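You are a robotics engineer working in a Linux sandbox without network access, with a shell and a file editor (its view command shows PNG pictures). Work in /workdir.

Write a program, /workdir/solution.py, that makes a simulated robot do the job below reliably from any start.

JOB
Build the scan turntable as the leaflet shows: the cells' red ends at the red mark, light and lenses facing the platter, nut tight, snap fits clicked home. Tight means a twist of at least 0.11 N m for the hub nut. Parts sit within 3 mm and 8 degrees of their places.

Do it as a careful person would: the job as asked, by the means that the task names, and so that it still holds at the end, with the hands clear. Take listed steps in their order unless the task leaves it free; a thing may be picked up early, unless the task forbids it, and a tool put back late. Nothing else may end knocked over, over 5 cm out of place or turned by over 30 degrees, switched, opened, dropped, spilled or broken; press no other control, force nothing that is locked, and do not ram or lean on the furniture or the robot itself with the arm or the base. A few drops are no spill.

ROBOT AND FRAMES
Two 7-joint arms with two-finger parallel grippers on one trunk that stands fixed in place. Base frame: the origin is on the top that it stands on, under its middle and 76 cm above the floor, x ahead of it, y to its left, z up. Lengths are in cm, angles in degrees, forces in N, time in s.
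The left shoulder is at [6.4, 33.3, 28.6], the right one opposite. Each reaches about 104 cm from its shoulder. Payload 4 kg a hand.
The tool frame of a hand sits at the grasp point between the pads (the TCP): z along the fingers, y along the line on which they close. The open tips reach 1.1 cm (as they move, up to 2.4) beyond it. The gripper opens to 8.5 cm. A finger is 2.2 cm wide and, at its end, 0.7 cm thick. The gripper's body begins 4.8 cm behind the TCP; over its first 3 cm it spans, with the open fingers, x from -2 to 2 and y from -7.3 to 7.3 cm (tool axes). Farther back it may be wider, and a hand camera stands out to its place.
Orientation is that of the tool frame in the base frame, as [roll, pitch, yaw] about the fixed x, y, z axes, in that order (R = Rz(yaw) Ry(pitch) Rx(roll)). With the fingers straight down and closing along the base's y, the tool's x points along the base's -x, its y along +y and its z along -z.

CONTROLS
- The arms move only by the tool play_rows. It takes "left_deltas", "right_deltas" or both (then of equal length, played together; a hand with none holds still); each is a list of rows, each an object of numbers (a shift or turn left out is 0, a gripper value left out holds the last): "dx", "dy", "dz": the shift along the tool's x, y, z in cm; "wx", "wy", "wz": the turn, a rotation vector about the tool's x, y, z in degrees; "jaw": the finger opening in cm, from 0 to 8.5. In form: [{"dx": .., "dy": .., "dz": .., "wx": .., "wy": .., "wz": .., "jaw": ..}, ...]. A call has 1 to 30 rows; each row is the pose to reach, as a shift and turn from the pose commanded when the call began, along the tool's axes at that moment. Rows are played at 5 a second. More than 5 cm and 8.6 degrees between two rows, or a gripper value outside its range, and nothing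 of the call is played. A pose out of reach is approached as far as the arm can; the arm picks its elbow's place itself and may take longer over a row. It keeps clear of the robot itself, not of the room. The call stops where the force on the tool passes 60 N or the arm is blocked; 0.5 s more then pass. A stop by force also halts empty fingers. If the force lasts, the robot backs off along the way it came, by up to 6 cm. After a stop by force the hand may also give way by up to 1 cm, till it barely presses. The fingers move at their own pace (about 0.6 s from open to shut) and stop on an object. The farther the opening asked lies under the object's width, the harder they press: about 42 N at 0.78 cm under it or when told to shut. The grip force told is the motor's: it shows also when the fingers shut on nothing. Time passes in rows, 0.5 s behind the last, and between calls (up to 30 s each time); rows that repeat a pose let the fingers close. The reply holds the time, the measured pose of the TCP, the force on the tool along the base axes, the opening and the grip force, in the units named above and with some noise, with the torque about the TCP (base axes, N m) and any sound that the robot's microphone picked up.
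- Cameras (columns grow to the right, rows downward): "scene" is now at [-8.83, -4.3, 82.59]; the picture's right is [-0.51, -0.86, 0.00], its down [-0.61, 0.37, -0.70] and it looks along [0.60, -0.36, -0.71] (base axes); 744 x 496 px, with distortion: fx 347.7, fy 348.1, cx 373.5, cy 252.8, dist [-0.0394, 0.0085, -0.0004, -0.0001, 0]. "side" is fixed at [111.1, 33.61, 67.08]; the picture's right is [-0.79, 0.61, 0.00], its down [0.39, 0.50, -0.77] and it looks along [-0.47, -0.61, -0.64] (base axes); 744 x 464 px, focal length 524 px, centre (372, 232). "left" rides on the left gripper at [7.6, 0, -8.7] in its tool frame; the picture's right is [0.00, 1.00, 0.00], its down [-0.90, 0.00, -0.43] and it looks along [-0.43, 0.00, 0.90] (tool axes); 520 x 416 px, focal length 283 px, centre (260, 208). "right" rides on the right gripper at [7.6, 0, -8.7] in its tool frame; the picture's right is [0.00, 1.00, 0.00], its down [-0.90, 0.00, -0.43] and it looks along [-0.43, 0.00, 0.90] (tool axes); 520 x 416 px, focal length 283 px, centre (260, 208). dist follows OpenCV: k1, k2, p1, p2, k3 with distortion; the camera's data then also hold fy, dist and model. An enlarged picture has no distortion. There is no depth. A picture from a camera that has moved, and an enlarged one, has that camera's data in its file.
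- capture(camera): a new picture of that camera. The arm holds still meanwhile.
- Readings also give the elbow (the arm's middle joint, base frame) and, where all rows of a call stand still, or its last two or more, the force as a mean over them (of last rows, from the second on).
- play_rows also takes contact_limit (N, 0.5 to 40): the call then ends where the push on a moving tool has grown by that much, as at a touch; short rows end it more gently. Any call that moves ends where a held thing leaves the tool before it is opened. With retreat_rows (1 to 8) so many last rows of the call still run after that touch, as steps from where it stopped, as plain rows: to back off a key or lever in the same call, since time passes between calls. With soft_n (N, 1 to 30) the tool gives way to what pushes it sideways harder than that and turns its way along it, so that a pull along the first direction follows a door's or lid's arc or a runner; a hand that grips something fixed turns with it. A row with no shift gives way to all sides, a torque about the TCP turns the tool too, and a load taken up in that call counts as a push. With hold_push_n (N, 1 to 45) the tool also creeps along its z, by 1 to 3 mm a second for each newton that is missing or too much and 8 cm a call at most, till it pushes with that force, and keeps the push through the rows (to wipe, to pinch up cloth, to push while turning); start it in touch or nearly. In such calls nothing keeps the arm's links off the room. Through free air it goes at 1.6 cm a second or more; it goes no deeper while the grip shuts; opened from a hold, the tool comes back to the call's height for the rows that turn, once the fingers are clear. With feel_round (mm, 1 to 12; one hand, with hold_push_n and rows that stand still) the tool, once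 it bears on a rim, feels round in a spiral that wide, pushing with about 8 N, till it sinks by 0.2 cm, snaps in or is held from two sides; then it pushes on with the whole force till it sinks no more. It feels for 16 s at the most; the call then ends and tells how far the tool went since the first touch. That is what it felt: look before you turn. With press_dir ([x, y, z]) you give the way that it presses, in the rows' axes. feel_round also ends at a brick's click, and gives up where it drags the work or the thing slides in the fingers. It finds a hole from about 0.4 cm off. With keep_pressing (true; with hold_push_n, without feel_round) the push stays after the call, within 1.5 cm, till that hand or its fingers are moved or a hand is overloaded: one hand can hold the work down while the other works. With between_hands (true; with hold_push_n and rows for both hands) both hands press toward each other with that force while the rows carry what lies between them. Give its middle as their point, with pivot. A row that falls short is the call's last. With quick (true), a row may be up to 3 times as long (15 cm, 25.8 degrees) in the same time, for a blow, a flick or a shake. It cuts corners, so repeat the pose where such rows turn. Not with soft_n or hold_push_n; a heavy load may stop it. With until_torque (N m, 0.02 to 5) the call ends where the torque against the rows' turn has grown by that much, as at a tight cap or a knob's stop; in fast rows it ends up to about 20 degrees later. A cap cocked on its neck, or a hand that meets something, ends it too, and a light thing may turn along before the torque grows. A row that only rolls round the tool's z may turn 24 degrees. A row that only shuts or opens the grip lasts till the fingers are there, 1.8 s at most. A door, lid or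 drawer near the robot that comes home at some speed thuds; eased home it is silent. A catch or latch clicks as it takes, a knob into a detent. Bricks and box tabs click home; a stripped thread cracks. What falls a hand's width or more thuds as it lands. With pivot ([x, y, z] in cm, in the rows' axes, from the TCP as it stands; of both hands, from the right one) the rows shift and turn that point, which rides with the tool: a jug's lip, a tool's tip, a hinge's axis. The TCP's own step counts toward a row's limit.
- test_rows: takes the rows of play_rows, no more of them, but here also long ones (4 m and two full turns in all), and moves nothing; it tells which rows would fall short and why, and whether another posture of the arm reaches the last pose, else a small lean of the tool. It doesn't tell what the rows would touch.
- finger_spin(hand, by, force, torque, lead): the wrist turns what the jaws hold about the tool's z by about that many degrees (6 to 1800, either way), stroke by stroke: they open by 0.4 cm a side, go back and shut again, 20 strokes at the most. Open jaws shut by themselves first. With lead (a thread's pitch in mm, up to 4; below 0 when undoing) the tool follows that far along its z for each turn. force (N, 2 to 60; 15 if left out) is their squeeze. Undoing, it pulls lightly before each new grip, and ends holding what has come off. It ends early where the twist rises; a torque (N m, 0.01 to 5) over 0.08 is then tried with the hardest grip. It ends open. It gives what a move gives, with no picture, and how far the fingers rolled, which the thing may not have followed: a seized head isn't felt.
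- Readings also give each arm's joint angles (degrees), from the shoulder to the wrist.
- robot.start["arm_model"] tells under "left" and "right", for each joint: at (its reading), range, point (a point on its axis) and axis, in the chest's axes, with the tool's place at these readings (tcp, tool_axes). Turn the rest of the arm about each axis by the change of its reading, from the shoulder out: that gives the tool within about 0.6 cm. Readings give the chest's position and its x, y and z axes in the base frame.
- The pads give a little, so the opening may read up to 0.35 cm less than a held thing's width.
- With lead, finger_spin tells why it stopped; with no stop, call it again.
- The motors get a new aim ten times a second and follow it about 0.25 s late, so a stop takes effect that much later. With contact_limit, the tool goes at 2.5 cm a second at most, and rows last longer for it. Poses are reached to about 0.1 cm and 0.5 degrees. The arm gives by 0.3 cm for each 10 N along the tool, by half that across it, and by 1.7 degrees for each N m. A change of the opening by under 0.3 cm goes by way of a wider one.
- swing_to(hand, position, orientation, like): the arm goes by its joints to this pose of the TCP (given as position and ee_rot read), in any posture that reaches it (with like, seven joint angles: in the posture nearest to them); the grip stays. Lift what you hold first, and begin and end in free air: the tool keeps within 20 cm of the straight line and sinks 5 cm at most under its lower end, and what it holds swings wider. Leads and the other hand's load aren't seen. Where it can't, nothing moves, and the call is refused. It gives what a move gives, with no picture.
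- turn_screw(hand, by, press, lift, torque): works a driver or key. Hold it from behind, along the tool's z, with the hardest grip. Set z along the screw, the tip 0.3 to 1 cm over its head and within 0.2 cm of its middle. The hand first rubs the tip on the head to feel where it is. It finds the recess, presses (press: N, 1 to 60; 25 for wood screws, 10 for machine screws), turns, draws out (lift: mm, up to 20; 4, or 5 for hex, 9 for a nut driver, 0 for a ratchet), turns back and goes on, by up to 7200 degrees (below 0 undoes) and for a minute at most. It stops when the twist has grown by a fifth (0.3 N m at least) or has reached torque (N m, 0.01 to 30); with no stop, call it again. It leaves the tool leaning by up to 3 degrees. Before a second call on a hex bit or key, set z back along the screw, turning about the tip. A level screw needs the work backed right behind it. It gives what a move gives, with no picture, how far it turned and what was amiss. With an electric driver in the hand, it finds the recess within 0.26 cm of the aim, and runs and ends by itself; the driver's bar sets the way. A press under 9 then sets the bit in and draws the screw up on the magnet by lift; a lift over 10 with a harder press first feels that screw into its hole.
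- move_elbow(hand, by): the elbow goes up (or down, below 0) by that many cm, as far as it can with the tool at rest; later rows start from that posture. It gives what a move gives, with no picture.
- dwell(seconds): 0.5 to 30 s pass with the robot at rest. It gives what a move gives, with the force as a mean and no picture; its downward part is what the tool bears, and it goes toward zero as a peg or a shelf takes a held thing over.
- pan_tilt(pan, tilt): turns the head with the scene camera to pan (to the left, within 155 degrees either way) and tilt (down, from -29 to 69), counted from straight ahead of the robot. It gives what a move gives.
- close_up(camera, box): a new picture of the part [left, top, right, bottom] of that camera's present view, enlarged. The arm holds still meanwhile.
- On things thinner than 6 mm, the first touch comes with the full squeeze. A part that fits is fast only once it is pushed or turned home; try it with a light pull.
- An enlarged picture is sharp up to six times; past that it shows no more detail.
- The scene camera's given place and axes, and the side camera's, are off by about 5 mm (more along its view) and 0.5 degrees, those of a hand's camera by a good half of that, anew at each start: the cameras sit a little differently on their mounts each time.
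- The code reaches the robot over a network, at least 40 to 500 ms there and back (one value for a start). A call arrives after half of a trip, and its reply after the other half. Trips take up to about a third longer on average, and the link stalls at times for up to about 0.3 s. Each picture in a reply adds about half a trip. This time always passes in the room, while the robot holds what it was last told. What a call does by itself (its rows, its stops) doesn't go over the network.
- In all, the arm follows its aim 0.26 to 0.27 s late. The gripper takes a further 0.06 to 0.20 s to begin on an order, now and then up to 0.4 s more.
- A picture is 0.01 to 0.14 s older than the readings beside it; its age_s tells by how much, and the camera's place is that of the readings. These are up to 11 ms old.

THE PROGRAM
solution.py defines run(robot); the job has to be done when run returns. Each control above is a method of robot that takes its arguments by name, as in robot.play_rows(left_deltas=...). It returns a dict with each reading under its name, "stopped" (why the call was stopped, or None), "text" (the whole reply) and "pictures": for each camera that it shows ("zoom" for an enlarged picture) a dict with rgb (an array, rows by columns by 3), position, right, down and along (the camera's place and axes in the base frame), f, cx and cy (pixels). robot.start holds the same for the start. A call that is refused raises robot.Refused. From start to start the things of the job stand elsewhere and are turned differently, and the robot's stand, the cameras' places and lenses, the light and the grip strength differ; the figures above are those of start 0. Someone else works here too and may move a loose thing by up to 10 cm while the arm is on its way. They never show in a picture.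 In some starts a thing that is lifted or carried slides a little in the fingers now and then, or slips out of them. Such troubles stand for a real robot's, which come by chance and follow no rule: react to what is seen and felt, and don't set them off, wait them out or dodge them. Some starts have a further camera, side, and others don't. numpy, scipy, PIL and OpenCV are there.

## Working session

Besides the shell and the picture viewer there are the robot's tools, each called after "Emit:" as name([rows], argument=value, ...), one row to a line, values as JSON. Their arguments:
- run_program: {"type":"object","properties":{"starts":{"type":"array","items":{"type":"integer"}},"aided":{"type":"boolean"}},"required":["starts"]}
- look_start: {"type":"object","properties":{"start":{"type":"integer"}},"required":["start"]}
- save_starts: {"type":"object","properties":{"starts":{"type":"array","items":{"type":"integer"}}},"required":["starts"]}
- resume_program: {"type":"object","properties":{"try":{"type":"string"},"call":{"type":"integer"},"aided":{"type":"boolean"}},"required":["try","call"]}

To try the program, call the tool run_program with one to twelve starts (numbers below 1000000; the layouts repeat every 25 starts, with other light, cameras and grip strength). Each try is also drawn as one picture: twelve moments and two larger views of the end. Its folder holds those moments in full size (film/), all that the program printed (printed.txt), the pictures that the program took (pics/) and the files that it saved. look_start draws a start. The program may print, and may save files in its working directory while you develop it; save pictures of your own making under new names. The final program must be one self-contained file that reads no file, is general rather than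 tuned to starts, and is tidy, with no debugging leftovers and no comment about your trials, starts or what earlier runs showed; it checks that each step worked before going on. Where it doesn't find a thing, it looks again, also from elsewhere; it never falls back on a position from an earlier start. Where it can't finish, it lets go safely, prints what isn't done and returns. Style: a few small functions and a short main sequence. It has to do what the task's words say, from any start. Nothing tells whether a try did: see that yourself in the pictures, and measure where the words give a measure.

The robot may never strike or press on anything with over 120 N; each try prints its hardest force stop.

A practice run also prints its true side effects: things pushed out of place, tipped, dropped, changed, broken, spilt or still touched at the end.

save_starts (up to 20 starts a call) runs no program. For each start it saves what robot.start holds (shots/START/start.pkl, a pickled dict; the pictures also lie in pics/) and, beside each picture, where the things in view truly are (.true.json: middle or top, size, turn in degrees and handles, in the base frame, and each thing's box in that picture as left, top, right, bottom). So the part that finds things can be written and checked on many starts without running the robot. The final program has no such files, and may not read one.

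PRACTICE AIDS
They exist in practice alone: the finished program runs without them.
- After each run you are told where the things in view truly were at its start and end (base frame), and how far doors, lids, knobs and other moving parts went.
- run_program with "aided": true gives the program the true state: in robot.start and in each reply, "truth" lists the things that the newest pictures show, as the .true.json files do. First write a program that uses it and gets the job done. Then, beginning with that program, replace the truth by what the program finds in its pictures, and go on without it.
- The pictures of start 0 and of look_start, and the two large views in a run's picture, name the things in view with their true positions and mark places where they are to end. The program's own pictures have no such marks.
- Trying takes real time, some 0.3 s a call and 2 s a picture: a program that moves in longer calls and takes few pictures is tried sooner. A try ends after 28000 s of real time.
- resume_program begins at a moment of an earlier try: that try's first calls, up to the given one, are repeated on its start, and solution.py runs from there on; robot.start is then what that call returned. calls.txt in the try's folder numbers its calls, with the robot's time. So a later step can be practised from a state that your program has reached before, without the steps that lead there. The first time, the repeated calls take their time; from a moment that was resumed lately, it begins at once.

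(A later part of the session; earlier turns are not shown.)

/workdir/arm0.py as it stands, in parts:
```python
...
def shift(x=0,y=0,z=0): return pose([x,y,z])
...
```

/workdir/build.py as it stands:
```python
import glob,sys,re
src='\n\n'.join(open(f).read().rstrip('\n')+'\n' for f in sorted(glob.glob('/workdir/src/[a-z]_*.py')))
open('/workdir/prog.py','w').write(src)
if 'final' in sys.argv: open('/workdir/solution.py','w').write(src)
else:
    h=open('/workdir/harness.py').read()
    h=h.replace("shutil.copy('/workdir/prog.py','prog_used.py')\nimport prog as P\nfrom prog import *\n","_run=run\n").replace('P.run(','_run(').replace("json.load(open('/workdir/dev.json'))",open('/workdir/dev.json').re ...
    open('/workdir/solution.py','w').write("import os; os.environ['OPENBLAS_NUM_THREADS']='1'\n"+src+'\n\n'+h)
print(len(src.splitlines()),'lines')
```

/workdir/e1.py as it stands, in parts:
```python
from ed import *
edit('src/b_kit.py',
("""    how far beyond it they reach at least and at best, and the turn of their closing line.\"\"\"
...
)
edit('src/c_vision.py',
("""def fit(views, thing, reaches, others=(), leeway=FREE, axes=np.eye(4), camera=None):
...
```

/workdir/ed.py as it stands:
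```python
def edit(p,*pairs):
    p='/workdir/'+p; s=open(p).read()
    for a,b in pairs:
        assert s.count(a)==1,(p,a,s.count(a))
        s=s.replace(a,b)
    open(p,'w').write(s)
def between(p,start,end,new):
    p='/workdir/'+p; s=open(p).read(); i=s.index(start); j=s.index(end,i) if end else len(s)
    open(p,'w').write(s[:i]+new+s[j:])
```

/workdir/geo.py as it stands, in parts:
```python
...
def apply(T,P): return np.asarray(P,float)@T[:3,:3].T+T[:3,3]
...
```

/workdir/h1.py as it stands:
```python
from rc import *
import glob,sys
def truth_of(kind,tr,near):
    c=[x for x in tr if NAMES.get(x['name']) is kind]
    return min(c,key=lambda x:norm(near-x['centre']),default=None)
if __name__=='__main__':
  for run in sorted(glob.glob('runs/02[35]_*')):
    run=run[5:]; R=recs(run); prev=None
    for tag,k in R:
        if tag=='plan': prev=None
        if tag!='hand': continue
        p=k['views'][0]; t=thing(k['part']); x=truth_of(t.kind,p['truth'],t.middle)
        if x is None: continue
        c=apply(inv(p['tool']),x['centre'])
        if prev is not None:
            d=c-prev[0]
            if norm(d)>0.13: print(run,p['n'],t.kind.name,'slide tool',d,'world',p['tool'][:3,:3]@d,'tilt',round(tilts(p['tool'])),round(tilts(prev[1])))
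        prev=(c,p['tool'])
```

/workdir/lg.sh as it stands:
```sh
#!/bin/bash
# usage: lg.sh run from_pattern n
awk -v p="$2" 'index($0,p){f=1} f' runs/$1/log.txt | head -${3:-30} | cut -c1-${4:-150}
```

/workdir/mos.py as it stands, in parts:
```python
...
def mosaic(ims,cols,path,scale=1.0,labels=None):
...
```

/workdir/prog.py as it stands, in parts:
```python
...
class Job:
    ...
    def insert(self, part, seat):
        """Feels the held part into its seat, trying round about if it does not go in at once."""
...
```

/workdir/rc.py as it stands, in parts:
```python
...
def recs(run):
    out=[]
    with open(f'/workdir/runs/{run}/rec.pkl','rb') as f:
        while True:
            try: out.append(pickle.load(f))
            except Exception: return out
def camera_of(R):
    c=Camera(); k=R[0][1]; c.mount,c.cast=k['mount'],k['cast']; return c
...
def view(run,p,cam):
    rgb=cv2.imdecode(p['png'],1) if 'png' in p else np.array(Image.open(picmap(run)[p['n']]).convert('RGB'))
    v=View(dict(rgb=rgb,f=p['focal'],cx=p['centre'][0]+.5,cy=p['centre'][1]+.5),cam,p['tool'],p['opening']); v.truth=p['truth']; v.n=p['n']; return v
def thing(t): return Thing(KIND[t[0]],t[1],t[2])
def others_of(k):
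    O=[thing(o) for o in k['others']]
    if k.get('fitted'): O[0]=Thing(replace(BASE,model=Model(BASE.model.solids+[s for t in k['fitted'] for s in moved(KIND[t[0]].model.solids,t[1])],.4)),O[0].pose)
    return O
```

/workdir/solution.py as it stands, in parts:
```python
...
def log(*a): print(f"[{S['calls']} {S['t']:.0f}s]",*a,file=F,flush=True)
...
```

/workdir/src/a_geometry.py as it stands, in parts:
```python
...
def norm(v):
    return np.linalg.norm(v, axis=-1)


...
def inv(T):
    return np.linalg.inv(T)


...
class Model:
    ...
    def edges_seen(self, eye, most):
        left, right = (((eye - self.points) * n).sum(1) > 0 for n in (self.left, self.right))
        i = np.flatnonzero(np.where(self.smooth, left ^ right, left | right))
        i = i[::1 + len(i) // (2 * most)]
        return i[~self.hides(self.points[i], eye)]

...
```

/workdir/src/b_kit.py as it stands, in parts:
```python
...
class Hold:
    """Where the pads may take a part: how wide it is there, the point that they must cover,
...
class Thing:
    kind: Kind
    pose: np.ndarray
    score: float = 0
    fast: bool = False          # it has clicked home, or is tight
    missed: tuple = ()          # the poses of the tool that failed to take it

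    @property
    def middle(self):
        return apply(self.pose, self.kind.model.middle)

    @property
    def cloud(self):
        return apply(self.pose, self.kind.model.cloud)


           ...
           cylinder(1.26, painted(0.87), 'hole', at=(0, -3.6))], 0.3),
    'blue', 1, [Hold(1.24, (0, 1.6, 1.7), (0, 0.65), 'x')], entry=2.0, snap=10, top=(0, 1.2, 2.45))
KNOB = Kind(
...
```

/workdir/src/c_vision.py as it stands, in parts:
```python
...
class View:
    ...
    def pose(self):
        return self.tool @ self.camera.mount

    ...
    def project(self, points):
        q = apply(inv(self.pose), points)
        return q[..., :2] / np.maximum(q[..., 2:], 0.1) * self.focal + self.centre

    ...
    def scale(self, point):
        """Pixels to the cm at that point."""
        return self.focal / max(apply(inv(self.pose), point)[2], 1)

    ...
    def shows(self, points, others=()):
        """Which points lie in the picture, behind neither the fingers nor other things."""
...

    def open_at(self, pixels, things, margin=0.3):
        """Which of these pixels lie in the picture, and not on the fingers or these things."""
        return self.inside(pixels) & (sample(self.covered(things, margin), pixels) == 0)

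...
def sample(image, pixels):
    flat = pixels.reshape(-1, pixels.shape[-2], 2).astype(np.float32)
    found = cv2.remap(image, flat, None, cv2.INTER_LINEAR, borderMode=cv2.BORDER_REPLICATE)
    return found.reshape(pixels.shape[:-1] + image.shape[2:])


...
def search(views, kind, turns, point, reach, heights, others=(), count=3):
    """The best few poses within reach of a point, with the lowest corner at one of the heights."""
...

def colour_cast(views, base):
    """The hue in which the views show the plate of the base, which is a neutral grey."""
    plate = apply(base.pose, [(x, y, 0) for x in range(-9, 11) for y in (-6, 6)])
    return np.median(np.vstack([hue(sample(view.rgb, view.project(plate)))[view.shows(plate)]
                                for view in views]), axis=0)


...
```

View /workdir/runs/028_start36/end.png

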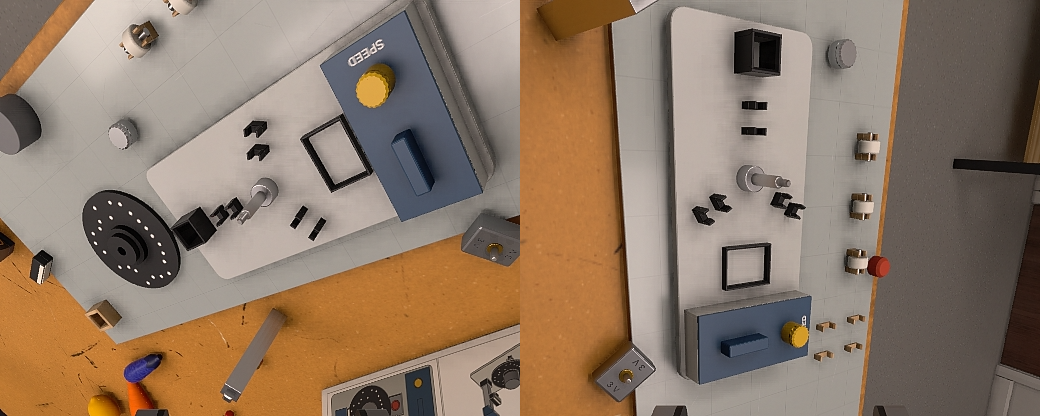

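```bash
cd /workdir; grep -v "sink over" runs/028_start37/log.txt | awk 'index($0,"== motor"){f=1} f' | head -34 | cut -c1-170; awk 'index($0,"== motor"){f=1} f' runs/028_start37/log.txt | grep "sink over" | head -4; cat dv.py mos.py; cat > m3.py <<'E'
from rp import *
run='028_start49'; R=recs(run); cam=camera_of(R); ims=[];lab=[]
for tag,k in R:
    if tag=='hand' and k['views'][0]['n'] in (161,163,323,327):
        v=view(run,k['views'][0],cam); t=thing(k['seen']); t.pose=v.tool@t.pose
        ims+= [v.rgb]; lab+=[str(v.n)]
        print(v.n,[x for x in v.truth if 'cover' in x['name'] or 'card' in x['name']])
mosaic(ims,2,'tmp.png',1,lab)
E
python m3.py
```

```text
[217 458s] == motor
[223 470s]   inspect motor at [-28.81 -14.57   0.29] upset 0.0 score 0.75 err [-0.02  0.03  0.  ] moved 1.30
[223 470s]   grip w 4.4 open 5.7 cost 0 tilt 0->0 goal [-7.75  0.    0.  ] tool [0.   0.   2.91]
[229 482s]   in hand: seen-held [-0.02  0.02  0.02] [-0.09  1.17  0.16] score 0.73  [-0.07 -0.04 -0.  ]
[229 482s]   picked opening 4.39 q [  2.  67.  -3.  43.   3.  70. -29.]
[230 485s]       play_rows stopped in row 11 (left hand): the held thing left the tool; the commanded pose is now the measured one
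[231 486s]   release empty: opening 0.03 z 9.42
[233 489s]   recovered motor at [-18.6   -7.7    3.71] upset 0.2 score 0.75 err [-12.19   2.42   3.41]
[233 489s]   SETBACK in move it slipped out of the fingers
[239 499s]   inspect motor at [-18.34  -4.95   0.37] upset 107.9 score 0.44 err [-9.21 -0.94  0.07] moved 3.50
[239 499s]   grip w 4.4 open 5.7 cost 22 tilt 18->0 goal [-30.71   0.68   0.34] tool [1.91 0.   1.75]
[244 517s]   release empty: opening 0.0 z 4.32
[246 520s]   SETBACK in grasp the fingers did not get hold of it
[252 528s]   base moved [-0.  0.] [0.] UNSEEN
[252 528s]   inspect NOT SEEN
[260 551s]   inspect motor at [-24.19 -12.05   0.29] upset 0.0 score 0.76 err [-0.06 -0.08  0.  ] moved 0.90
[260 551s]   grip w 4.4 open 5.7 cost 0 tilt 0->0 goal [-7.75  0.    0.  ] tool [0.   0.   2.91]
[266 562s]   in hand: seen-held [-0.04  0.01 -0.01] [ 0.18  1.89 -0.02] score 0.72  [0.04 0.02 0.  ]
[266 562s]   picked opening 4.41 q [ -3.  59. -11.  61.  11.  61. -20.]
[270 569s]   in hand: seen-held [-0.04  0.01 -0.  ] [ 0.21  2.06 -0.01] score 0.74  [-0.04  0.02  0.03]
[415 751s]   SETBACK in insert it does not go into its seat
[419 761s]   release empty: opening 4.41 z 3.8
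[421 764s]   recovered motor at [-32.07  -0.07   0.31] upset 0.4 score 0.76 err [ 17.21 -17.21  -2.58]
[427 774s]   inspect motor at [-32.02   0.03   0.29] upset 0.0 score 0.74 err [ 0.   -0.05  0.  ] moved 0.12
[427 774s]   grip w 4.4 open 5.7 cost 0 tilt 0->0 goal [-7.75  0.    0.  ] tool [0.   0.   2.91]
[433 784s]   in hand: seen-held [-0.02  0.01  0.01] [0.18 1.07 0.08] score 0.74  [-0.    0.04  0.  ]
[433 784s]   picked opening 4.43 q [11. 58. -9. 64.  9. 58. -6.]
[435 789s]   in hand: seen-held [-0.02  0.01  0.04] [0.22 1.27 0.09] score 0.73  [-0.08  0.03 -0.03]
[568 960s]   SETBACK in insert it does not go into its seat
[572 969s]   release empty: opening 4.43 z 4.0
[574 972s]   recovered motor at [-32.     0.04   0.29] upset 0.1 score 0.74 err [ 16.98 -17.14  -2.6 ]
[580 982s]   inspect motor at [-32.     0.03   0.29] upset 0.0 score 0.75 err [-0.01 -0.03  0.  ] moved 0.01
[580 982s]   grip w 4.4 open 5.7 cost 0 tilt 0->0 goal [-7.75  0.    0.  ] tool [0.   0.   2.91]
[586 992s]   in hand: seen-held [-0.02  0.01  0.01] [0.02 1.07 0.21] score 0.74  [-0.   -0.04  0.  ]
[273 573s]   sink over 0.68 aside [0.02 0.02] F [-1.08  0.    2.84]
[276 577s]   sink over 0.70 aside [0.01 0.04] F [-0.64  0.23  3.  ]
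[279 581s]   sink over 0.69 aside [-0.1   0.05] F [-1.1   0.03  2.78]
[282 585s]   sink over 0.71 aside [-0.07 -0.13] F [-0.99 -0.04  3.17]
import os; os.environ['OPENBLAS_NUM_THREADS']='1'
import pickle,time,sys
from prog import *
import prog
from mos import mosaic
from tab2 import base_of, truth
np.set_printoptions(precision=2,suppress=True,linewidth=200)
cv2.setNumThreads(1)
NAMES={'control card':CARD,'support roller':ROLLER,'thrust bush':BUSH,'dotted platter':PLATTER,'gear motor':MOTOR,'drive wheel':WHEEL,'battery cell':CELL,'battery cover':COVER,'speed knob':KNOB,'hub nut':NUT,'prop stage':STAGE,'camera mast':MAST,'fill light':LIGHT}
LAY=[2,3,4,5,6,8,10,13,14,16,17,21,22,23]
def load(s):
    S=pickle.load(open(f'/workdir/data/survey{s}.pkl','rb')); cams={k:Camera() for k in('left','right')}
    n,o,yaw,_=base_of(s%25)
    return [View(z,cams[z['side']],z['tool'],8.5) for z in S],pose([*o,2.1],[0,0,yaw])
def draw(view,things,k=1,crop=None):
    im=cv2.resize(view.rgb,None,fx=k,fy=k,interpolation=cv2.INTER_CUBIC).copy()
    for t in things:
        m=t.kind.model; i=m.edges_seen(apply(inv(t.pose),view.eye),1000); P=apply(t.pose,m.points[i]); P=P[view.shows(P)]
        for u,v in (view.project(P)+.5)*k-.5: cv2.circle(im,(int(round(u*4)),int(round(v*4))),3,(255,0,255),-1,cv2.LINE_AA,2)
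    if crop:
        u,v=(view.project(things[0].middle)*k).astype(int); im=cv2.getRectSubPix(im,(crop,crop),(int(u),int(v)))
    return im
import numpy as np, cv2
from PIL import Image
def mosaic(ims,cols,path,scale=1.0,labels=None):
    ims=[np.ascontiguousarray(i[...,:3] if i.ndim==3 else np.dstack([i]*3)) for i in ims]
    if scale!=1: ims=[cv2.resize(i,None,fx=scale,fy=scale,interpolation=cv2.INTER_AREA if scale<1 else cv2.INTER_CUBIC) for i in ims]
    h=max(i.shape[0] for i in ims); w=max(i.shape[1] for i in ims)
    rows=(len(ims)+cols-1)//cols
    M=np.zeros((rows*h,cols*w,3),np.uint8)
    for k,i in enumerate(ims):
        y,x=k//cols*h,k%cols*w
        M[y:y+i.shape[0],x:x+i.shape[1]]=i
        if labels: cv2.putText(M,str(labels[k]),(x+3,y+14),cv2.FONT_HERSHEY_SIMPLEX,.45,(255,0,255),1,cv2.LINE_AA)
    Image.fromarray(M).save(path)
161 [{'name': 'control card', 'centre': [45.9, -34.9, 4.2], 'size': [5.0, 4.0, 3.3], 'yaw': -135.0, 'tilt': 0, 'foot_top_z': [2.5, 5.8]}, {'name': 'battery cover', 'centre': [22.7, -43.5, 2.2], 'size': [6.4, 13.0, 2.5], 'yaw': -114.0, 'tilt': 0, 'foot_top_z': [0.9, 3.4]}]
163 [{'name': 'control card', 'centre': [47.5, -33.0, 5.1], 'size': [5.0, 4.0, 3.3], 'yaw': -134.0, 'tilt': 51, 'foot_top_z': [2.1, 8.1]}, {'name': 'battery cover', 'centre': [43.5, -32.4, 7.0], 'size': [6.4, 13.0, 2.5], 'yaw': 45.0, 'tilt': 4, 'foot_top_z': [5.3, 8.7]}]
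323 [{'name': 'control card', 'centre': [48.2, -33.5, 5.1], 'size': [5.0, 4.0, 3.3], 'yaw': -134.0, 'tilt': 52, 'foot_top_z': [2.1, 8.1]}, {'name': 'battery cover', 'centre': [27.6, -47.5, 2.2], 'size': [6.4, 13.0, 2.5], 'yaw': -120.0, 'tilt': 0, 'foot_top_z': [0.9, 3.4]}]
327 [{'name': 'control card', 'centre': [48.2, -33.5, 5.1], 'size': [5.0, 4.0, 3.3], 'yaw': -134.0, 'tilt': 52, 'foot_top_z': [2.1, 8.1]}, {'name': 'battery cover', 'centre': [43.4, -32.4, 7.7], 'size': [6.4, 13.0, 2.5], 'yaw': 45.0, 'tilt': 0, 'foot_top_z': [6.5, 9.0]}]
```

View /workdir/tmp.png

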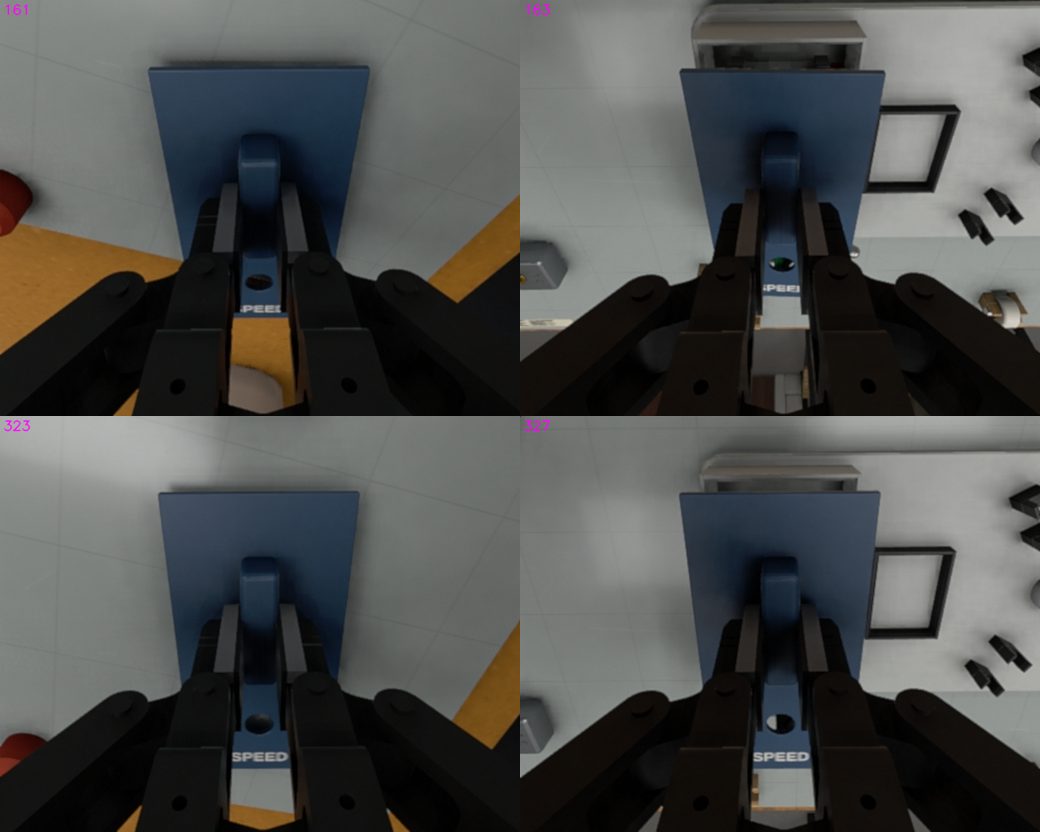

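```bash
cd /workdir; grep -H -A3 "left the tool" runs/02[3-8]_*/log.txt | grep -E "left the|recovered" | sed 's/runs.//; s/.log.txt//; s/: the held.*//' | cut -c1-150; echo; python - <<'E'
import re,glob
for f in sorted(glob.glob('runs/02[5-8]_*/log.txt')):
    kind=None;prev=None;n=0
    for l in open(f):
        if '== ' in l: kind=l.split('== ')[1].strip()
        if ' grip w' in l: prev=None; g=l.split('grip ')[1].split('goal')[0]
        m=re.search(r'in hand: seen-held \[(.*?)\] \[(.*?)\] score (\S+)\s*(\[(.*?)\])?',l)
        if m:
            import numpy as np
            a=np.array(m[1].split(),float); r=np.array(m[2].split(),float); e=np.array(m[5].split(),float) if m[5] else None
            if prev is not None:
                n+=1
                d=None if e is None or prev[2] is None else (e-prev[2]).round(2)
                if np.linalg.norm(a-prev[0])>.2 or (d is not None and np.linalg.norm(d)>.3) or float(m[3])<.8*prev[3]: print(f[5:-8],kind,g,'seen',(a-prev[0]).round(2),(r-prev[1]).round(1),'true',d,prev[3],m[3])
            prev=(a,r,e,float(m[3]))
    print(f[5:-8],'carries',n)
E
```

```text
025_start10:[485 713s]       play_rows stopped in row 18 (right hand)
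025_start10-[488 716s]   recovered knob at [-41.69  -7.64   0.06] upset 77.6 score 0.56 err [4.9  3.91 1.04]
026_start2:[92 235s]       play_rows stopped in row 13 (right hand)
026_start2-[95 239s]   recovered platter at [10.98 -0.25  3.48] upset 0.4 score 0.77 err [ -7.57 -10.19   3.59]
028_start36:[216 463s]       play_rows stopped in row 11 (right hand)
028_start36-[219 468s]   recovered motor at [-13.91   9.94   0.47] upset 7.8 score 0.52 err [4.32 0.56 0.47]
028_start37:[230 485s]       play_rows stopped in row 11 (left hand)
028_start37-[233 489s]   recovered motor at [-18.6   -7.7    3.71] upset 0.2 score 0.75 err [-12.19   2.42   3.41]
028_start44:[338 740s]       play_rows stopped in row 9 (right hand)
028_start44-[341 744s]   recovered bush at [  8.72 -15.37  -0.69] upset 0.1 score 0.73 err [-4.24  1.87  0.01]
028_start49:[1049 1560s]       play_rows stopped in row 20 (right hand)

025_start10 control card w 1.6 open 2.9 cost 0 tilt 0->0  seen [ 0.46  0.03 -0.44] [-1.4  0.7  0.5] true [0.07 0.03 0.05] 0.43 0.34
025_start10 control card w 1.6 open 2.9 cost 0 tilt 0->0  seen [ 0.33  0.02 -0.36] [-1.   0.4  0.7] true [ 0.03 -0.05  0.07] 0.5 0.39
025_start10 cover w 1.24 open 2.5 cost 10 tilt 20->20  seen [-0.03  0.02  0.06] [-1.3 -0.5  0.4] true [-0.05  0.01  0.37] 0.7 0.61
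025_start10 roller w 2.17 open 2.9 cost 56 tilt 40->0  seen [-0.05 -0.01  0.02] [0.  0.5 0.2] true [ 0.07 -0.02  0.08] 0.46 0.36
025_start10 carries 19
025_start17 control card w 1.6 open 2.9 cost 0 tilt 0->0  seen [ 0.16  0.02 -0.23] [-1.  -2.1 -0.1] true [0.   0.11 0.09] 0.48 0.42
025_start17 motor w 4.4 open 5.7 cost 0 tilt 3->0  seen [ 0.16  0.03 -0.2 ] [-1.1  0.2 -0.2] true [ 0.02  0.   -0.03] 0.74 0.70
025_start17 roller w 2.17 open 3.5 cost 0 tilt 0->0  seen [-0.19  0.    0.11] [  0.1 -11.3   0. ] true [ 0.03 -0.02  0.  ] 0.51 0.61
025_start17 roller w 2.17 open 3.5 cost 0 tilt 0->0  seen [-0.05  0.    0.01] [ 0.  -4.  -0.1] true [-0.1   0.03  0.  ] 0.56 0.39
025_start17 carries 12
025_start3 control card w 1.6 open 2.9 cost 0 tilt 0->0  seen [ 0.11  0.01 -0.18] [-0.5 -1.7  0.1] true [-0.11  0.05  0.  ] 0.48 0.42
025_start3 carries 2
025_start5 cover w 1.24 open 2.5 cost 10 tilt 14->20  seen [ 0.01 -0.01  0.06] [ 1.  -1.6  0.2] true [0.01 0.07 0.17] 0.64 0.50
025_start5 carries 12
025_start6 roller w 2.17 open 3.5 cost 0 tilt 0->0  seen [-0.2   0.    0.12] [ 0.  -8.8  0.1] true [ 0.03  0.01 -0.04] 0.47 0.60
025_start6 carries 11
026_start14 carries 8
026_start15 light w 4.8 open 6.1 cost 42 tilt 61->50  seen [-0.03  0.    0.02] [ 0. -0. -0.] true [-0.36  0.29 -0.05] 0.53 0.82
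026_start15 carries 9
026_start2 light w 4.8 open 6.1 cost 10 tilt 30->30  seen [-0.56  0.    0.97] [ 0.   0.2 -0. ] true [ 0.   -0.15  0.42] 0.74 0.71
026_start2 carries 8
026_start22 mast w 1.98 open 3.3 cost 10 tilt 20->20  seen [0.03 0.02 0.06] [-0.3  0.   0. ] true [-0.23 -0.31  0.29] 0.48 0.66
026_start22 carries 8
026_start8 carries 8
027_start0 mast w 1.98 open 3.3 cost 0 tilt 50->50  seen [ 0.05 -0.01  0.03] [ 0.   0.2 -0. ] true [-0.39  0.46 -0.06] 0.52 0.49
027_start0 carries 21
027_start11 carries 0
027_start12 cell w 1.38 open 2.7 cost 0 tilt 0->0  seen [ 0.   -0.01 -0.05] [0. 0. 0.] true [ 0.   -0.12  0.64] 0.48 0.24
027_start12 carries 16
027_start19 carries 0
027_start20 camera head w 5.38 open 6.7 cost 42 tilt 54->60  seen [-0.17  0.    0.1 ] [ 0.  -0.  -0.1] true None 0.71 0.16
027_start20 camera head w 5.38 open 6.7 cost 0 tilt 1->0  seen [0.   0.   0.91] [-0.   0.2  0.2] true None 0.81 0.82
027_start20 carries 18
027_start24 carries 0
027_start7 carries 0
027_start9 carries 0
028_start26 carries 20
028_start29 carries 20
028_start32 roller w 2.17 open 3.5 cost 0 tilt 0->0  seen [ 0.    0.   -0.04] [0. 0. 0.] true [ 0.04 -0.07  0.05] 0.52 0.41
028_start32 carries 19
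028_start34 camera head w 3.8 open 5.1 cost 0 tilt 0->0  seen [0.   0.   0.43] [-0.1  0.2  0.1] true None 0.63 0.55
028_start34 carries 18
028_start36 carries 5
028_start37 carries 16
028_start44 cell w 1.38 open 2.7 cost 12 tilt 0->0  seen [0. 0. 0.] [ 0.  -0.  -0.1] true [-0.04 -0.12  0.09] 0.54 0.35
028_start44 roller w 2.17 open 3.5 cost 0 tilt 2->0  seen [ 0.    0.   -0.27] [-0.  0. -0.] true [0.13 0.09 0.02] 0.28 0.51
028_start44 roller w 2.17 open 3.5 cost 0 tilt 2->0  seen [ 0.    0.   -0.27] [0. 0. 0.] true [ 0.1  -0.07  0.04] 0.28 0.60
028_start44 carries 19
028_start49 cover w 1.24 open 2.5 cost 0 tilt 10->10  seen [0.08 0.   0.4 ] [ 0.  -0.   0.1] true [-0.15 -0.04  1.11] 0.63 0.50
028_start49 cover w 1.24 open 2.5 cost 0 tilt 0->0  seen [0.   0.01 0.02] [-0.1  0.  -0.1] true [ 0.02 -0.07  0.3 ] 0.72 0.62
028_start49 cover w 1.24 open 2.5 cost 0 tilt 0->0  seen [-0.    0.    0.01] [0. 0. 0.] true [1.71 0.13 0.11] 0.45 0.51
028_start49 carries 15
```

```bash
cd /workdir; ./lg.sh 028_start32 "== camera head" 26 150; echo ---; ./lg.sh 028_start29 "== cell" 22 150; echo ---; ./lg.sh 028_start44 "== cell" 22 150 | grep -E "grip|release|inspect"; echo ---;  ./lg.sh 028_start44 "== bush" 16 150; ./lg.sh 028_start44 "== light" 12 190
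```

```text
[541 1179s] == camera head
[549 1193s]   inspect camera head at [ 41.47 -18.21   0.29] upset 14.4 score 0.71 moved 0.08
[549 1193s]   grip w 5.38 open 6.7 cost 30 tilt 60->60 goal [-27.43  -9.59  -1.2 ] tool [-1.92  0.    3.39]
[557 1213s]   release empty: opening 6.0 z 3.95
[559 1216s]   SETBACK in grasp the fingers did not get hold of it
[565 1226s]   inspect camera head at [ 41.52 -18.18   0.27] upset 14.0 score 0.66 moved 0.09
[565 1226s]   grip w 5.38 open 6.7 cost 12 tilt 60->60 goal [17.87 -4.61 -1.2 ] tool [-1.13  0.    2.36]
[570 1238s]   release empty: opening 6.16 z 2.98
[572 1241s]   SETBACK in grasp the fingers did not get hold of it
[578 1252s]   inspect camera head at [ 41.62 -18.12   0.25] upset 13.6 score 0.67 moved 0.14
[578 1252s]   grip w 5.38 open 6.7 cost 12 tilt 51->50 goal [21.85  1.4  -1.2 ] tool [-0.48  0.    3.29]
[583 1266s]   release empty: opening 6.5 z 3.79
[585 1269s]   SETBACK in grasp the fingers did not get hold of it
[593 1281s]   inspect camera head at [ 41.77 -18.05   0.23] upset 12.9 score 0.66 moved 0.21
[593 1281s]   grip w 3.8 open 5.1 cost 10 tilt 47->60 goal [-29.93 -11.39  -1.2 ] tool [-0.71 -3.05  3.95]
[600 1300s]   release empty: opening 0.0 z 5.15
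[602 1303s]   SETBACK in grasp the fingers did not get hold of it
[608 1312s]   inspect camera head at [ 44.27 -17.49  -0.32] upset 0.7 score 0.68 moved 3.19
[608 1312s]   grip w 5.38 open 6.7 cost 0 tilt 59->60 goal [-29.43 -11.6   -1.2 ] tool [-0.88  0.    2.79]
[617 1331s]   in hand: seen-held [-0.07  0.02 -0.02] [ 0.56 -0.01 -0.57] score 0.69 
[617 1331s]   picked opening 5.40 q [ 25.  86.   5.  27.  60.  21. -76.]
[623 1352s]   in hand: seen-held [-0.11  0.02 -0.  ] [ 0.61 -0.11 -0.6 ] score 0.67 
[633 1373s]   inspect camera head at [-29.85 -12.14   0.55] upset 0.0 score 0.77 moved 0.05
[633 1373s]   grip w 3.8 open 5.1 cost 0 tilt 0->0 goal [ 9.47  0.05 12.53] tool [-0.71  0.    4.55]
[639 1382s]   in hand: seen-held [-0.05  0.01 -0.09] [-0.38  0.05  0.04] score 0.64 
[639 1382s]   picked opening 3.83 q [-15.  35.  20. 116. -21.  33.  50.]
---
[85 214s] == cell
[92 228s]   inspect cell at [-14.37 -19.07  -0.51] upset 0.0 score 0.59 err [-0.03  0.01 -0.01] moved 0.05
[92 228s]   grip w 1.38 open 2.7 cost 0 tilt 0->0 goal [-14.24   0.8    1.05] tool [1.98 0.   0.  ]
[96 236s]   release empty: opening 2.69 z 4.39
[98 238s]   SETBACK in grasp the fingers did not get hold of it
[104 247s]   inspect cell at [-14.38 -19.11  -0.51] upset 0.0 score 0.61 err [-0.   -0.03 -0.01] moved 0.04
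[104 247s]   grip w 1.38 open 2.7 cost 42 tilt 30->31 goal [-14.24   0.8    1.05] tool [ 2.16  0.   -0.67]
[110 259s]   release empty: opening 2.69 z 4.21
[112 261s]   SETBACK in grasp the fingers did not get hold of it
[118 273s]   inspect cell at [-14.38 -19.08  -0.51] upset 0.0 score 0.58 err [-0.03 -0.01 -0.01] moved 0.03
[118 273s]   grip w 1.38 open 2.7 cost 42 tilt 30->31 goal [-14.24   0.8    1.05] tool [-2.16  0.    0.67]
[125 289s]   release empty: opening 2.69 z 4.35
[127 291s]   SETBACK in grasp the fingers did not get hold of it
[133 302s]   inspect cell at [-14.38 -19.08  -0.51] upset 0.0 score 0.61 err [-0.03 -0.   -0.01] moved 0.01
[133 302s]   grip w 1.38 open 2.7 cost 0 tilt 0->0 goal [-26.03  -3.95  -0.51] tool [1.98 0.   1.4 ]
[141 317s]   in hand: seen-held [-0.01  0.   -0.01] [0.   0.24 0.21] score 0.57  [ 0.02 -0.   -0.01]
[141 317s]   picked opening 1.37 q [ -4.  48.  19.  89. -20.  46. -53.]
[143 321s]   in hand: seen-held [-0.01  0.   -0.01] [0.   0.26 0.22] score 0.52  [-0.04  0.02  0.01]
[152 334s]   inspect cell at [-26.09  -3.94  -0.51] upset 0.0 score 0.60 err [-0.02  0.   -0.01] moved 0.05
[152 334s]   grip w 1.38 open 2.7 cost 0 tilt 0->0 goal [-14.24   0.8    1.05] tool [1.98 0.   0.  ]
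[158 343s]   in hand: seen-held [-0.02  0.01  0.  ] [-0.    0.41  0.05] score 0.52  [-0.02 -0.01 -0.01]
[158 343s]   picked opening 1.34 q [-21.  33.  -4. 127.   6.  20.  -3.]
---
[90 242s]   inspect cell at [-12.33 -14.82  -0.51] upset 0.0 score 0.62 err [ 0.   -0.07 -0.01] moved 0.08
[90 242s]   grip w 1.38 open 2.1 cost 14 tilt 0->0 goal [-14.24   0.8    1.05] tool [-1.98  0.    0.  ]
[94 253s]   release empty: opening 2.08 z 4.57
[102 265s]   inspect cell at [-12.33 -14.83  -0.51] upset 0.0 score 0.61 err [ 0.01 -0.07 -0.01] moved 0.01
[102 265s]   grip w 1.38 open 2.1 cost 56 tilt 30->31 goal [-14.24   0.8    1.05] tool [-2.16  0.   -0.67]
[107 280s]   release empty: opening 2.08 z 4.37
[115 292s]   inspect cell at [-12.32 -14.84  -0.51] upset 0.0 score 0.64 err [ 0.03 -0.07 -0.01] moved 0.01
[115 292s]   grip w 1.38 open 2.1 cost 56 tilt 30->31 goal [-14.24   0.8    1.05] tool [-2.16  0.    0.67]
[121 307s]   release empty: opening 2.08 z 4.22
[131 325s]   inspect cell at [-12.26 -14.85  -0.52] upset 0.0 score 0.61 err [ 0.07 -0.03 -0.02] moved 0.06
[131 325s]   grip w 1.38 open 2.7 cost 12 tilt 0->0 goal [21.98 20.02 -1.41] tool [-1.98  0.    1.9 ]
[153 370s]   inspect cell at [22.06 20.18 -1.41] upset 0.0 score 0.47 err [ 0.05  0.   -0.01] moved 0.16
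[153 370s]   grip w 1.38 open 2.7 cost 0 tilt 0->0 goal [-14.24   0.8    1.05] tool [-1.98  0.    0.  ]
---
[325 713s] == bush
[331 726s]   inspect bush at [ 10.4  -19.62  -0.69] upset 0.0 score 0.73 err [-0.06 -0.05  0.01] moved 0.19
[331 726s]   grip w 2.6 open 3.9 cost 0 tilt 0->0 goal [ 0.   -0.    1.33] tool [0.   0.   2.59]
[337 737s]   in hand: seen-held [-0.02  0.02 -0.03] [ 0.   -0.03 -0.  ] score 0.46  [-0.08 -0.01  0.01]
[337 737s]   picked opening 2.60 q [  8.  67.  15.  42. -15.  71.   8.]
[338 740s]       play_rows stopped in row 9 (right hand): the held thing left the tool; the commanded pose is now the measured one
[339 741s]   release empty: opening 0.0 z 11.48
[341 744s]   recovered bush at [  8.72 -15.37  -0.69] upset 0.1 score 0.73 err [-4.24  1.87  0.01]
[341 744s]   SETBACK in move it slipped out of the fingers
[347 755s]   inspect NOT SEEN
[355 776s]   inspect bush at [  9.87 -19.45  -0.69] upset 0.0 score 0.79 err [-0.05 -0.11  0.01] moved 0.13
[355 776s]   grip w 2.6 open 3.9 cost 0 tilt 0->0 goal [ 0.   -0.    1.33] tool [0.   0.   2.59]
[357 783s]   SETBACK in pick it is no longer where it was
[365 797s]   inspect bush at [  9.84 -19.4   -0.69] upset 0.0 score 0.78 err [-0.11 -0.1   0.01] moved 0.06
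[365 797s]   grip w 2.6 open 3.9 cost 0 tilt 0->0 goal [ 0.   -0.    1.33] tool [0.   0.   2.59]
[371 808s]   in hand: seen-held [-0.05  0.02 -0.05] [-0.03  0.05 -0.  ] score 0.48  [-0.12  0.03  0.01]
[587 1430s] == light
[594 1446s]   inspect light at [44.28 -8.92 -1.06] upset 2.4 score 0.48 err [-0.15 -0.1   0.04] moved 0.21
[594 1446s]   grip w 1.87 open 3.2 cost 22 tilt 50->50 goal [20.06  4.03 -1.2 ] tool [-0.05  2.63  2.88]
[602 1464s]   in hand: seen-held [ 0.02  0.06 -0.01] [ 0.63  0.52 -0.2 ] score 0.50  [-0.24 -0.28  0.04]
[602 1464s]   picked opening 1.96 q [ 12.  82.  -0.  31. -53.  39.  73.]
[604 1478s]       play_rows the right forearm leant on something, up to 70 N | stopped in row 24 (right hand): the arm was blocked (forearm on something outside); the commanded pose is now 
[609 1495s]   release empty: opening 1.94 z 2.95
[611 1498s]   recovered light at [19.97 19.97 -1.1 ] upset 0.1 score 0.48 err [-37.86   3.05  -0.  ]
[611 1498s]   SETBACK in move the arm was stopped on its way
[619 1516s]   inspect light at [20.06 20.27 -1.1 ] upset 0.0 score 0.45 err [0.1  0.03 0.01] moved 0.31
[619 1516s]   grip w 4.8 open 6.1 cost 12 tilt 0->0 goal [ 6.94 -0.01  8.28] tool [-0.5   0.    2.49]
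[625 1529s]   in hand: seen-held [-0.14  0.02 -0.08] [ 0.11 -1.15  0.04] score 0.66  [0.09 0.04 0.01]
```

View /workdir/runs/028_start44/film.png

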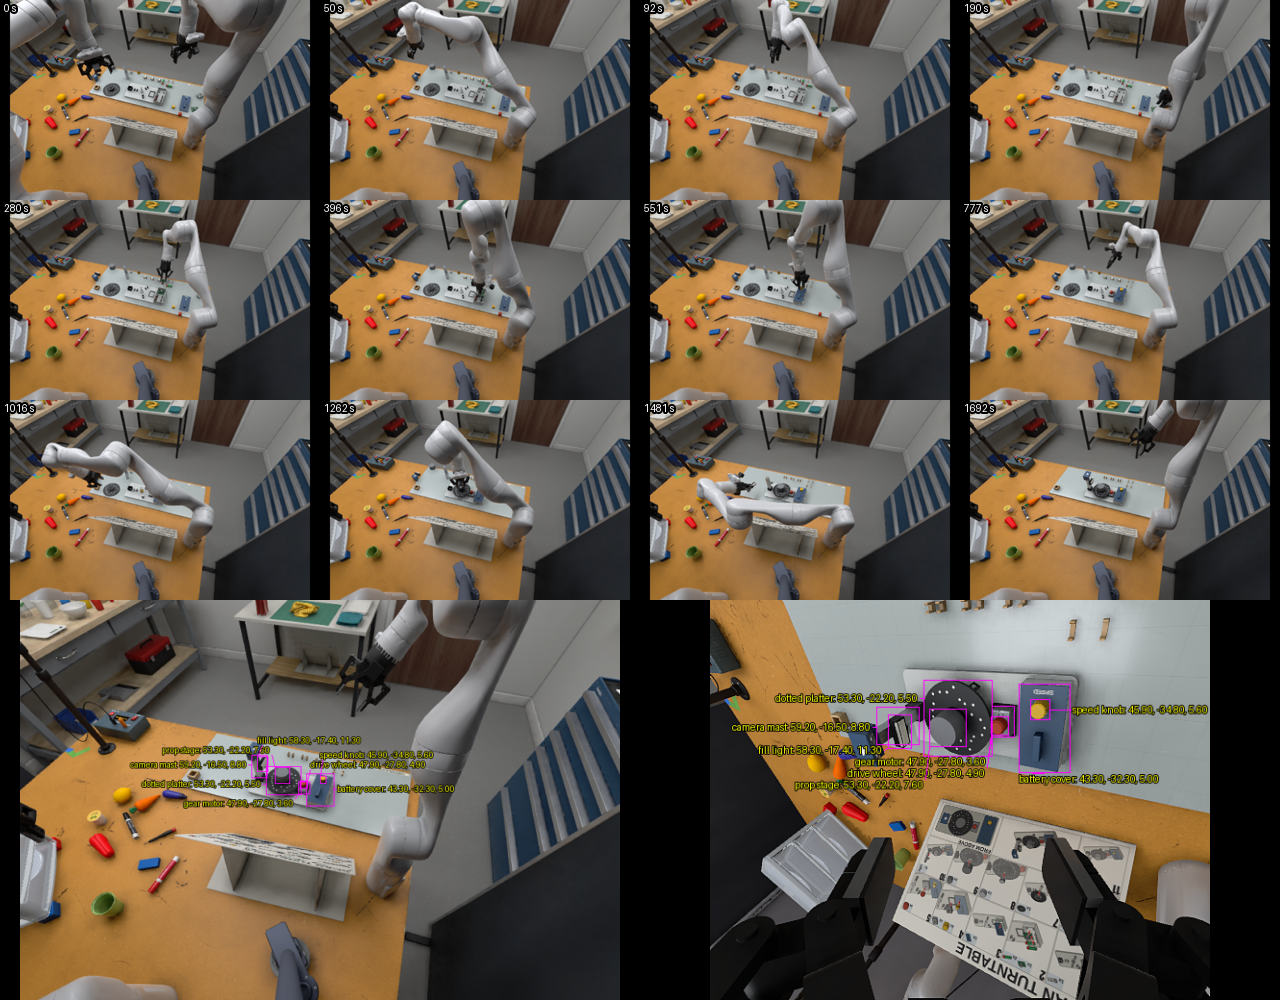

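```bash
cd /workdir; grep -H "leant\|blocked" runs/02[3-8]_*/log.txt | cut -c1-260; sed -n '600,612p' runs/028_start44/calls.txt | cut -c1-300; ls shots | tr '\n' ' '; ls shots/19 shots/19/* | head -20
```

```text
runs/026_start14/log.txt:[156 517s]       play_rows the right forearm leant on something, up to 68 N | hardest press of base, trunk or arm so far: 67 N | stops so far: 1 | stopped in row 14 (right hand): the arm was blocked (forearm on something outside); the 
runs/026_start14/log.txt:[159 524s]       play_rows the right forearm leant on something, up to 50 N | hardest press of base, trunk or arm so far: 67 N | stops so far: 1
runs/026_start14/log.txt:[160 525s]       move_elbow the right forearm leant on something, up to 48 N | hardest press of base, trunk or arm so far: 67 N | stops so far: 1
runs/028_start44/log.txt:[604 1478s]       play_rows the right forearm leant on something, up to 70 N | stopped in row 24 (right hand): the arm was blocked (forearm on something outside); the commanded pose is now 
600 1462.6 s play_rows
601 1464.2 s play_rows
602 1464.5 s close_up
603 1471.6 s play_rows
604 1478.2 s play_rows
605 1479.4 s play_rows
606 1481.0 s play_rows
607 1488.0 s play_rows
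608 1492.1 s play_rows
609 1494.7 s play_rows
610 1496.2 s play_rows
611 1497.7 s play_rows
612 1504.5 s play_rows
0 1 10 11 12 13 14 15 16 17 18 19 2 20 21 22 23 24 3 4 5 6 7 8 9 shots/19/start.pkl

shots/19:
pics
start.pkl

shots/19/pics:
000_left.json
000_left.png
000_left.true.json
000_right.json
000_right.png
000_right.true.json
000_scene.json
000_scene.png
000_scene.true.json
000_side.json
000_side.png
000_side.true.json
```

```bash
cd /workdir; cp -r src src_028; python - <<'E'
import re,glob,collections
C=collections.defaultdict(list)
for f in sorted(glob.glob('runs/02[6-8]_*/log.txt')):
    kind=None;n=0
    for l in open(f):
        if '== ' in l: kind=l.split('== ')[1].strip()
        if ' grip w' in l: n=0
        if 'sink over' in l: n+=1
        if ' inserted' in l: C[kind].append(n)
for k,v in C.items(): print(k,v)
E
python - <<'E'
import sys; sys.path.insert(0,'/workdir')
from ed import *
# ---- kit
edit('src/b_kit.py',('''    score: float = 0
    fast: bool = False          # it has clicked home, or is tight
    missed: tuple = ()          # the poses of the tool that failed to take it
''','''    score: float = 0            # how well it was seen; 0 while its place is not known
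'''),
('Hold(1.24, (0, 1.6, 1.7), (0, 0.65), \'x\')','Hold(1.24, (0, 1, 1.7), (0, 0.65), \'x\')'))
# ---- vision
edit('src/c_vision.py',('''    def open_at(self, pixels, things, margin=0.3):''','''    @functools.lru_cache(8)
    def outlines(self, thing):
        """The mask of the pixels on which the edges of a thing are to be expected."""
        model, mask = thing.kind.model, np.zeros(self.rgb.shape[:2], np.uint8)
        i = model.edges_seen(apply(inv(thing.pose), self.eye), len(model.points))
        ends = model.points[i, None] + (model.along * model.length[:, None])[i, None] * [[-0.5], [0.5]]
        strokes = np.int32(np.round(self.project(apply(thing.pose, ends))).clip(-9000, 9000))
        return cv2.polylines(mask, strokes, False, 1, 2 + int(0.1 * min(self.scale(thing.middle), 60)))

    def open_at(self, pixels, things, margin=0.3):'''),
('''def colour_cast(views, base):''','''def novelty(views, thing, base):
    """The share of a thing's edges that do not lie where the base shows edges of its own."""
    model, fresh = thing.kind.model, [[True]]
    for view in views:
        points = apply(thing.pose, model.points[model.edges_seen(apply(inv(thing.pose), view.eye), 200)])
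        fresh.append((sample(view.outlines(base), view.project(points)) == 0)[view.shows(points)])
    return np.concatenate(fresh).mean()


def colour_cast(views, base):'''))
E
python build.py; cat > m4.py <<'E'
from rp import *
import sys
rng=np.random.default_rng(0)
for run in sys.argv[1:]:
    R=recs(run); cam=camera_of(R); out=[]
    for tag,k in R:
        if tag=='inspect' and k['ok']:
            O=others_of(k); p=thing(k['part'])
            if norm(p.middle-O[0].middle)>17 or k['views'][0]['n']>330: continue
            V=[view(run,q,cam) for q in k['views']]; t0=time.time(); n=novelty(V,p,O[0]); dt=time.time()-t0
            rnd=[novelty(V,Thing(p.kind,pose(p.middle+[*rng.uniform(-1.5,1.5,2),.5],rng.normal(0,40,3))@shift(*-p.kind.model.middle)),O[0]) for _ in range(12)]
            print(run,k['views'][0]['n'],p.kind.name,apply(inv(O[0].pose),p.middle).round(1),f'score {p.score:.2f} nov {n:.2f} random {min(rnd):.2f} {np.mean(rnd):.2f} {dt:.2f}s')
E
python m4.py 028_start36 026_start2
```

```text
bush [1, 1, 1, 1, 1, 1, 1, 1, 1, 1, 1, 1, 1]
platter [1, 1, 1, 1, 1, 1, 1, 1, 1, 1, 1, 1, 1]
nut [1, 1, 1, 3, 2, 1, 1, 1, 2, 1, 1, 1, 1]
stage [2, 3, 1, 2, 1, 1, 1, 2, 1, 1, 1, 1, 1]
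mast [1, 1, 1, 9, 1, 1, 1, 1, 1, 1, 1, 1, 1]
light [1, 1, 1, 1, 1, 1, 7, 1, 1, 2, 1, 1]
camera head [1, 1, 1, 1, 1, 1, 1, 2, 1, 1, 1, 1]
control card [1, 2, 1, 1, 1, 1, 1, 1, 1, 1, 1]
cell [1, 1, 1, 1, 1, 1, 1, 1, 1, 1, 1, 1, 1, 1, 1, 1, 1, 1, 1, 1, 1, 1]
cover [1, 1, 1, 1, 1, 1, 1, 1, 1, 1]
knob [1, 1, 1, 1, 1, 1, 1, 1, 1, 1]
motor [1, 1, 1, 1, 1, 1, 1, 1]
drive wheel [3, 2, 1, 1, 1, 1, 3, 1]
roller [1, 1, 1, 3, 1, 1, 1, 1, 2, 1, 1, 1, 1, 1, 1, 1, 1, 1, 1, 1, 1, 1, 1, 1]
1796 lines
028_start36 79 control card [-14.3  -3.7   2.1] score 0.57 nov 0.65 random 0.72 0.78 0.04s
028_start36 106 cell [-14.3   0.8   1. ] score 0.60 nov 0.53 random 0.64 0.75 0.04s
028_start36 132 cell [-14.3   4.    1. ] score 0.60 nov 0.58 random 0.60 0.73 0.04s
028_start36 159 cover [-14.2  -0.    2.9] score 0.80 nov 0.46 random 0.67 0.72 0.05s
028_start36 165 knob [-4.1 -9.6 -0.3] score 0.68 nov 1.00 random 0.88 0.98 0.06s
028_start36 186 knob [-14.3  -3.7   3.7] score 0.67 nov 0.84 random 0.78 0.87 0.04s
028_start36 196 knob [-14.3  -3.7   3.6] score 0.65 nov 0.84 random 0.80 0.85 0.04s
028_start36 229 motor [-7.5 -0.4  0.2] score 0.72 nov 0.30 random 0.69 0.77 0.05s
028_start36 235 motor [-7.4 -0.5  0.2] score 0.51 nov 0.45 random 0.73 0.80 0.05s
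028_start36 241 motor [-7.4 -0.2  0.2] score 0.57 nov 0.41 random 0.69 0.76 0.05s
028_start36 247 motor [-7.5 -0.4  0.2] score 0.64 nov 0.28 random 0.64 0.78 0.05s
028_start36 253 motor [-7.6 -0.1 -0. ] score 0.57 nov 0.41 random 0.64 0.78 0.05s
028_start36 259 motor [-7.9 -0.2 -0. ] score 0.62 nov 0.44 random 0.68 0.79 0.04s
028_start36 265 motor [-7.7 -0.  -0.1] score 0.63 nov 0.26 random 0.67 0.82 0.04s
028_start36 271 motor [-7.9 -0.2 -0. ] score 0.60 nov 0.42 random 0.68 0.78 0.04s
028_start36 277 motor [-7.9 -0.1 -0.2] score 0.63 nov 0.34 random 0.68 0.80 0.04s
028_start36 283 motor [-7.9 -0.3  0.3] score 0.63 nov 0.53 random 0.62 0.76 0.04s
028_start36 289 motor [-7.7 -0.1 -0.1] score 0.65 nov 0.24 random 0.67 0.83 0.05s
026_start2 75 bush [-0.  -0.   1.9] score 0.71 nov 0.77 random 0.73 0.81 0.01s
026_start2 128 platter [-0.1 -0.1  3.4] score 0.75 nov 0.81 random 0.79 0.82 0.02s
026_start2 152 nut [-0.  -0.   6.2] score 0.85 nov 0.82 random 0.74 0.84 0.02s
026_start2 167 nut [-0.   0.   5.6] score 0.86 nov 0.78 random 0.73 0.80 0.02s
026_start2 192 stage [-0.  -0.   5.4] score 0.90 nov 0.68 random 0.76 0.81 0.03s
026_start2 220 mast [ 8.2 -0.   6.7] score 0.63 nov 0.78 random 0.79 0.85 0.04s
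026_start2 249 light [ 6.8 -0.1  9.4] score 0.79 nov 0.77 random 0.72 0.80 0.05s
026_start2 260 light [ 6.8 -0.   9.3] score 0.80 nov 0.73 random 0.64 0.76 0.03s
026_start2 306 camera head [ 8.7 -0.  14.3] score 0.73 nov 0.74 random 0.78 0.84 0.05s
```

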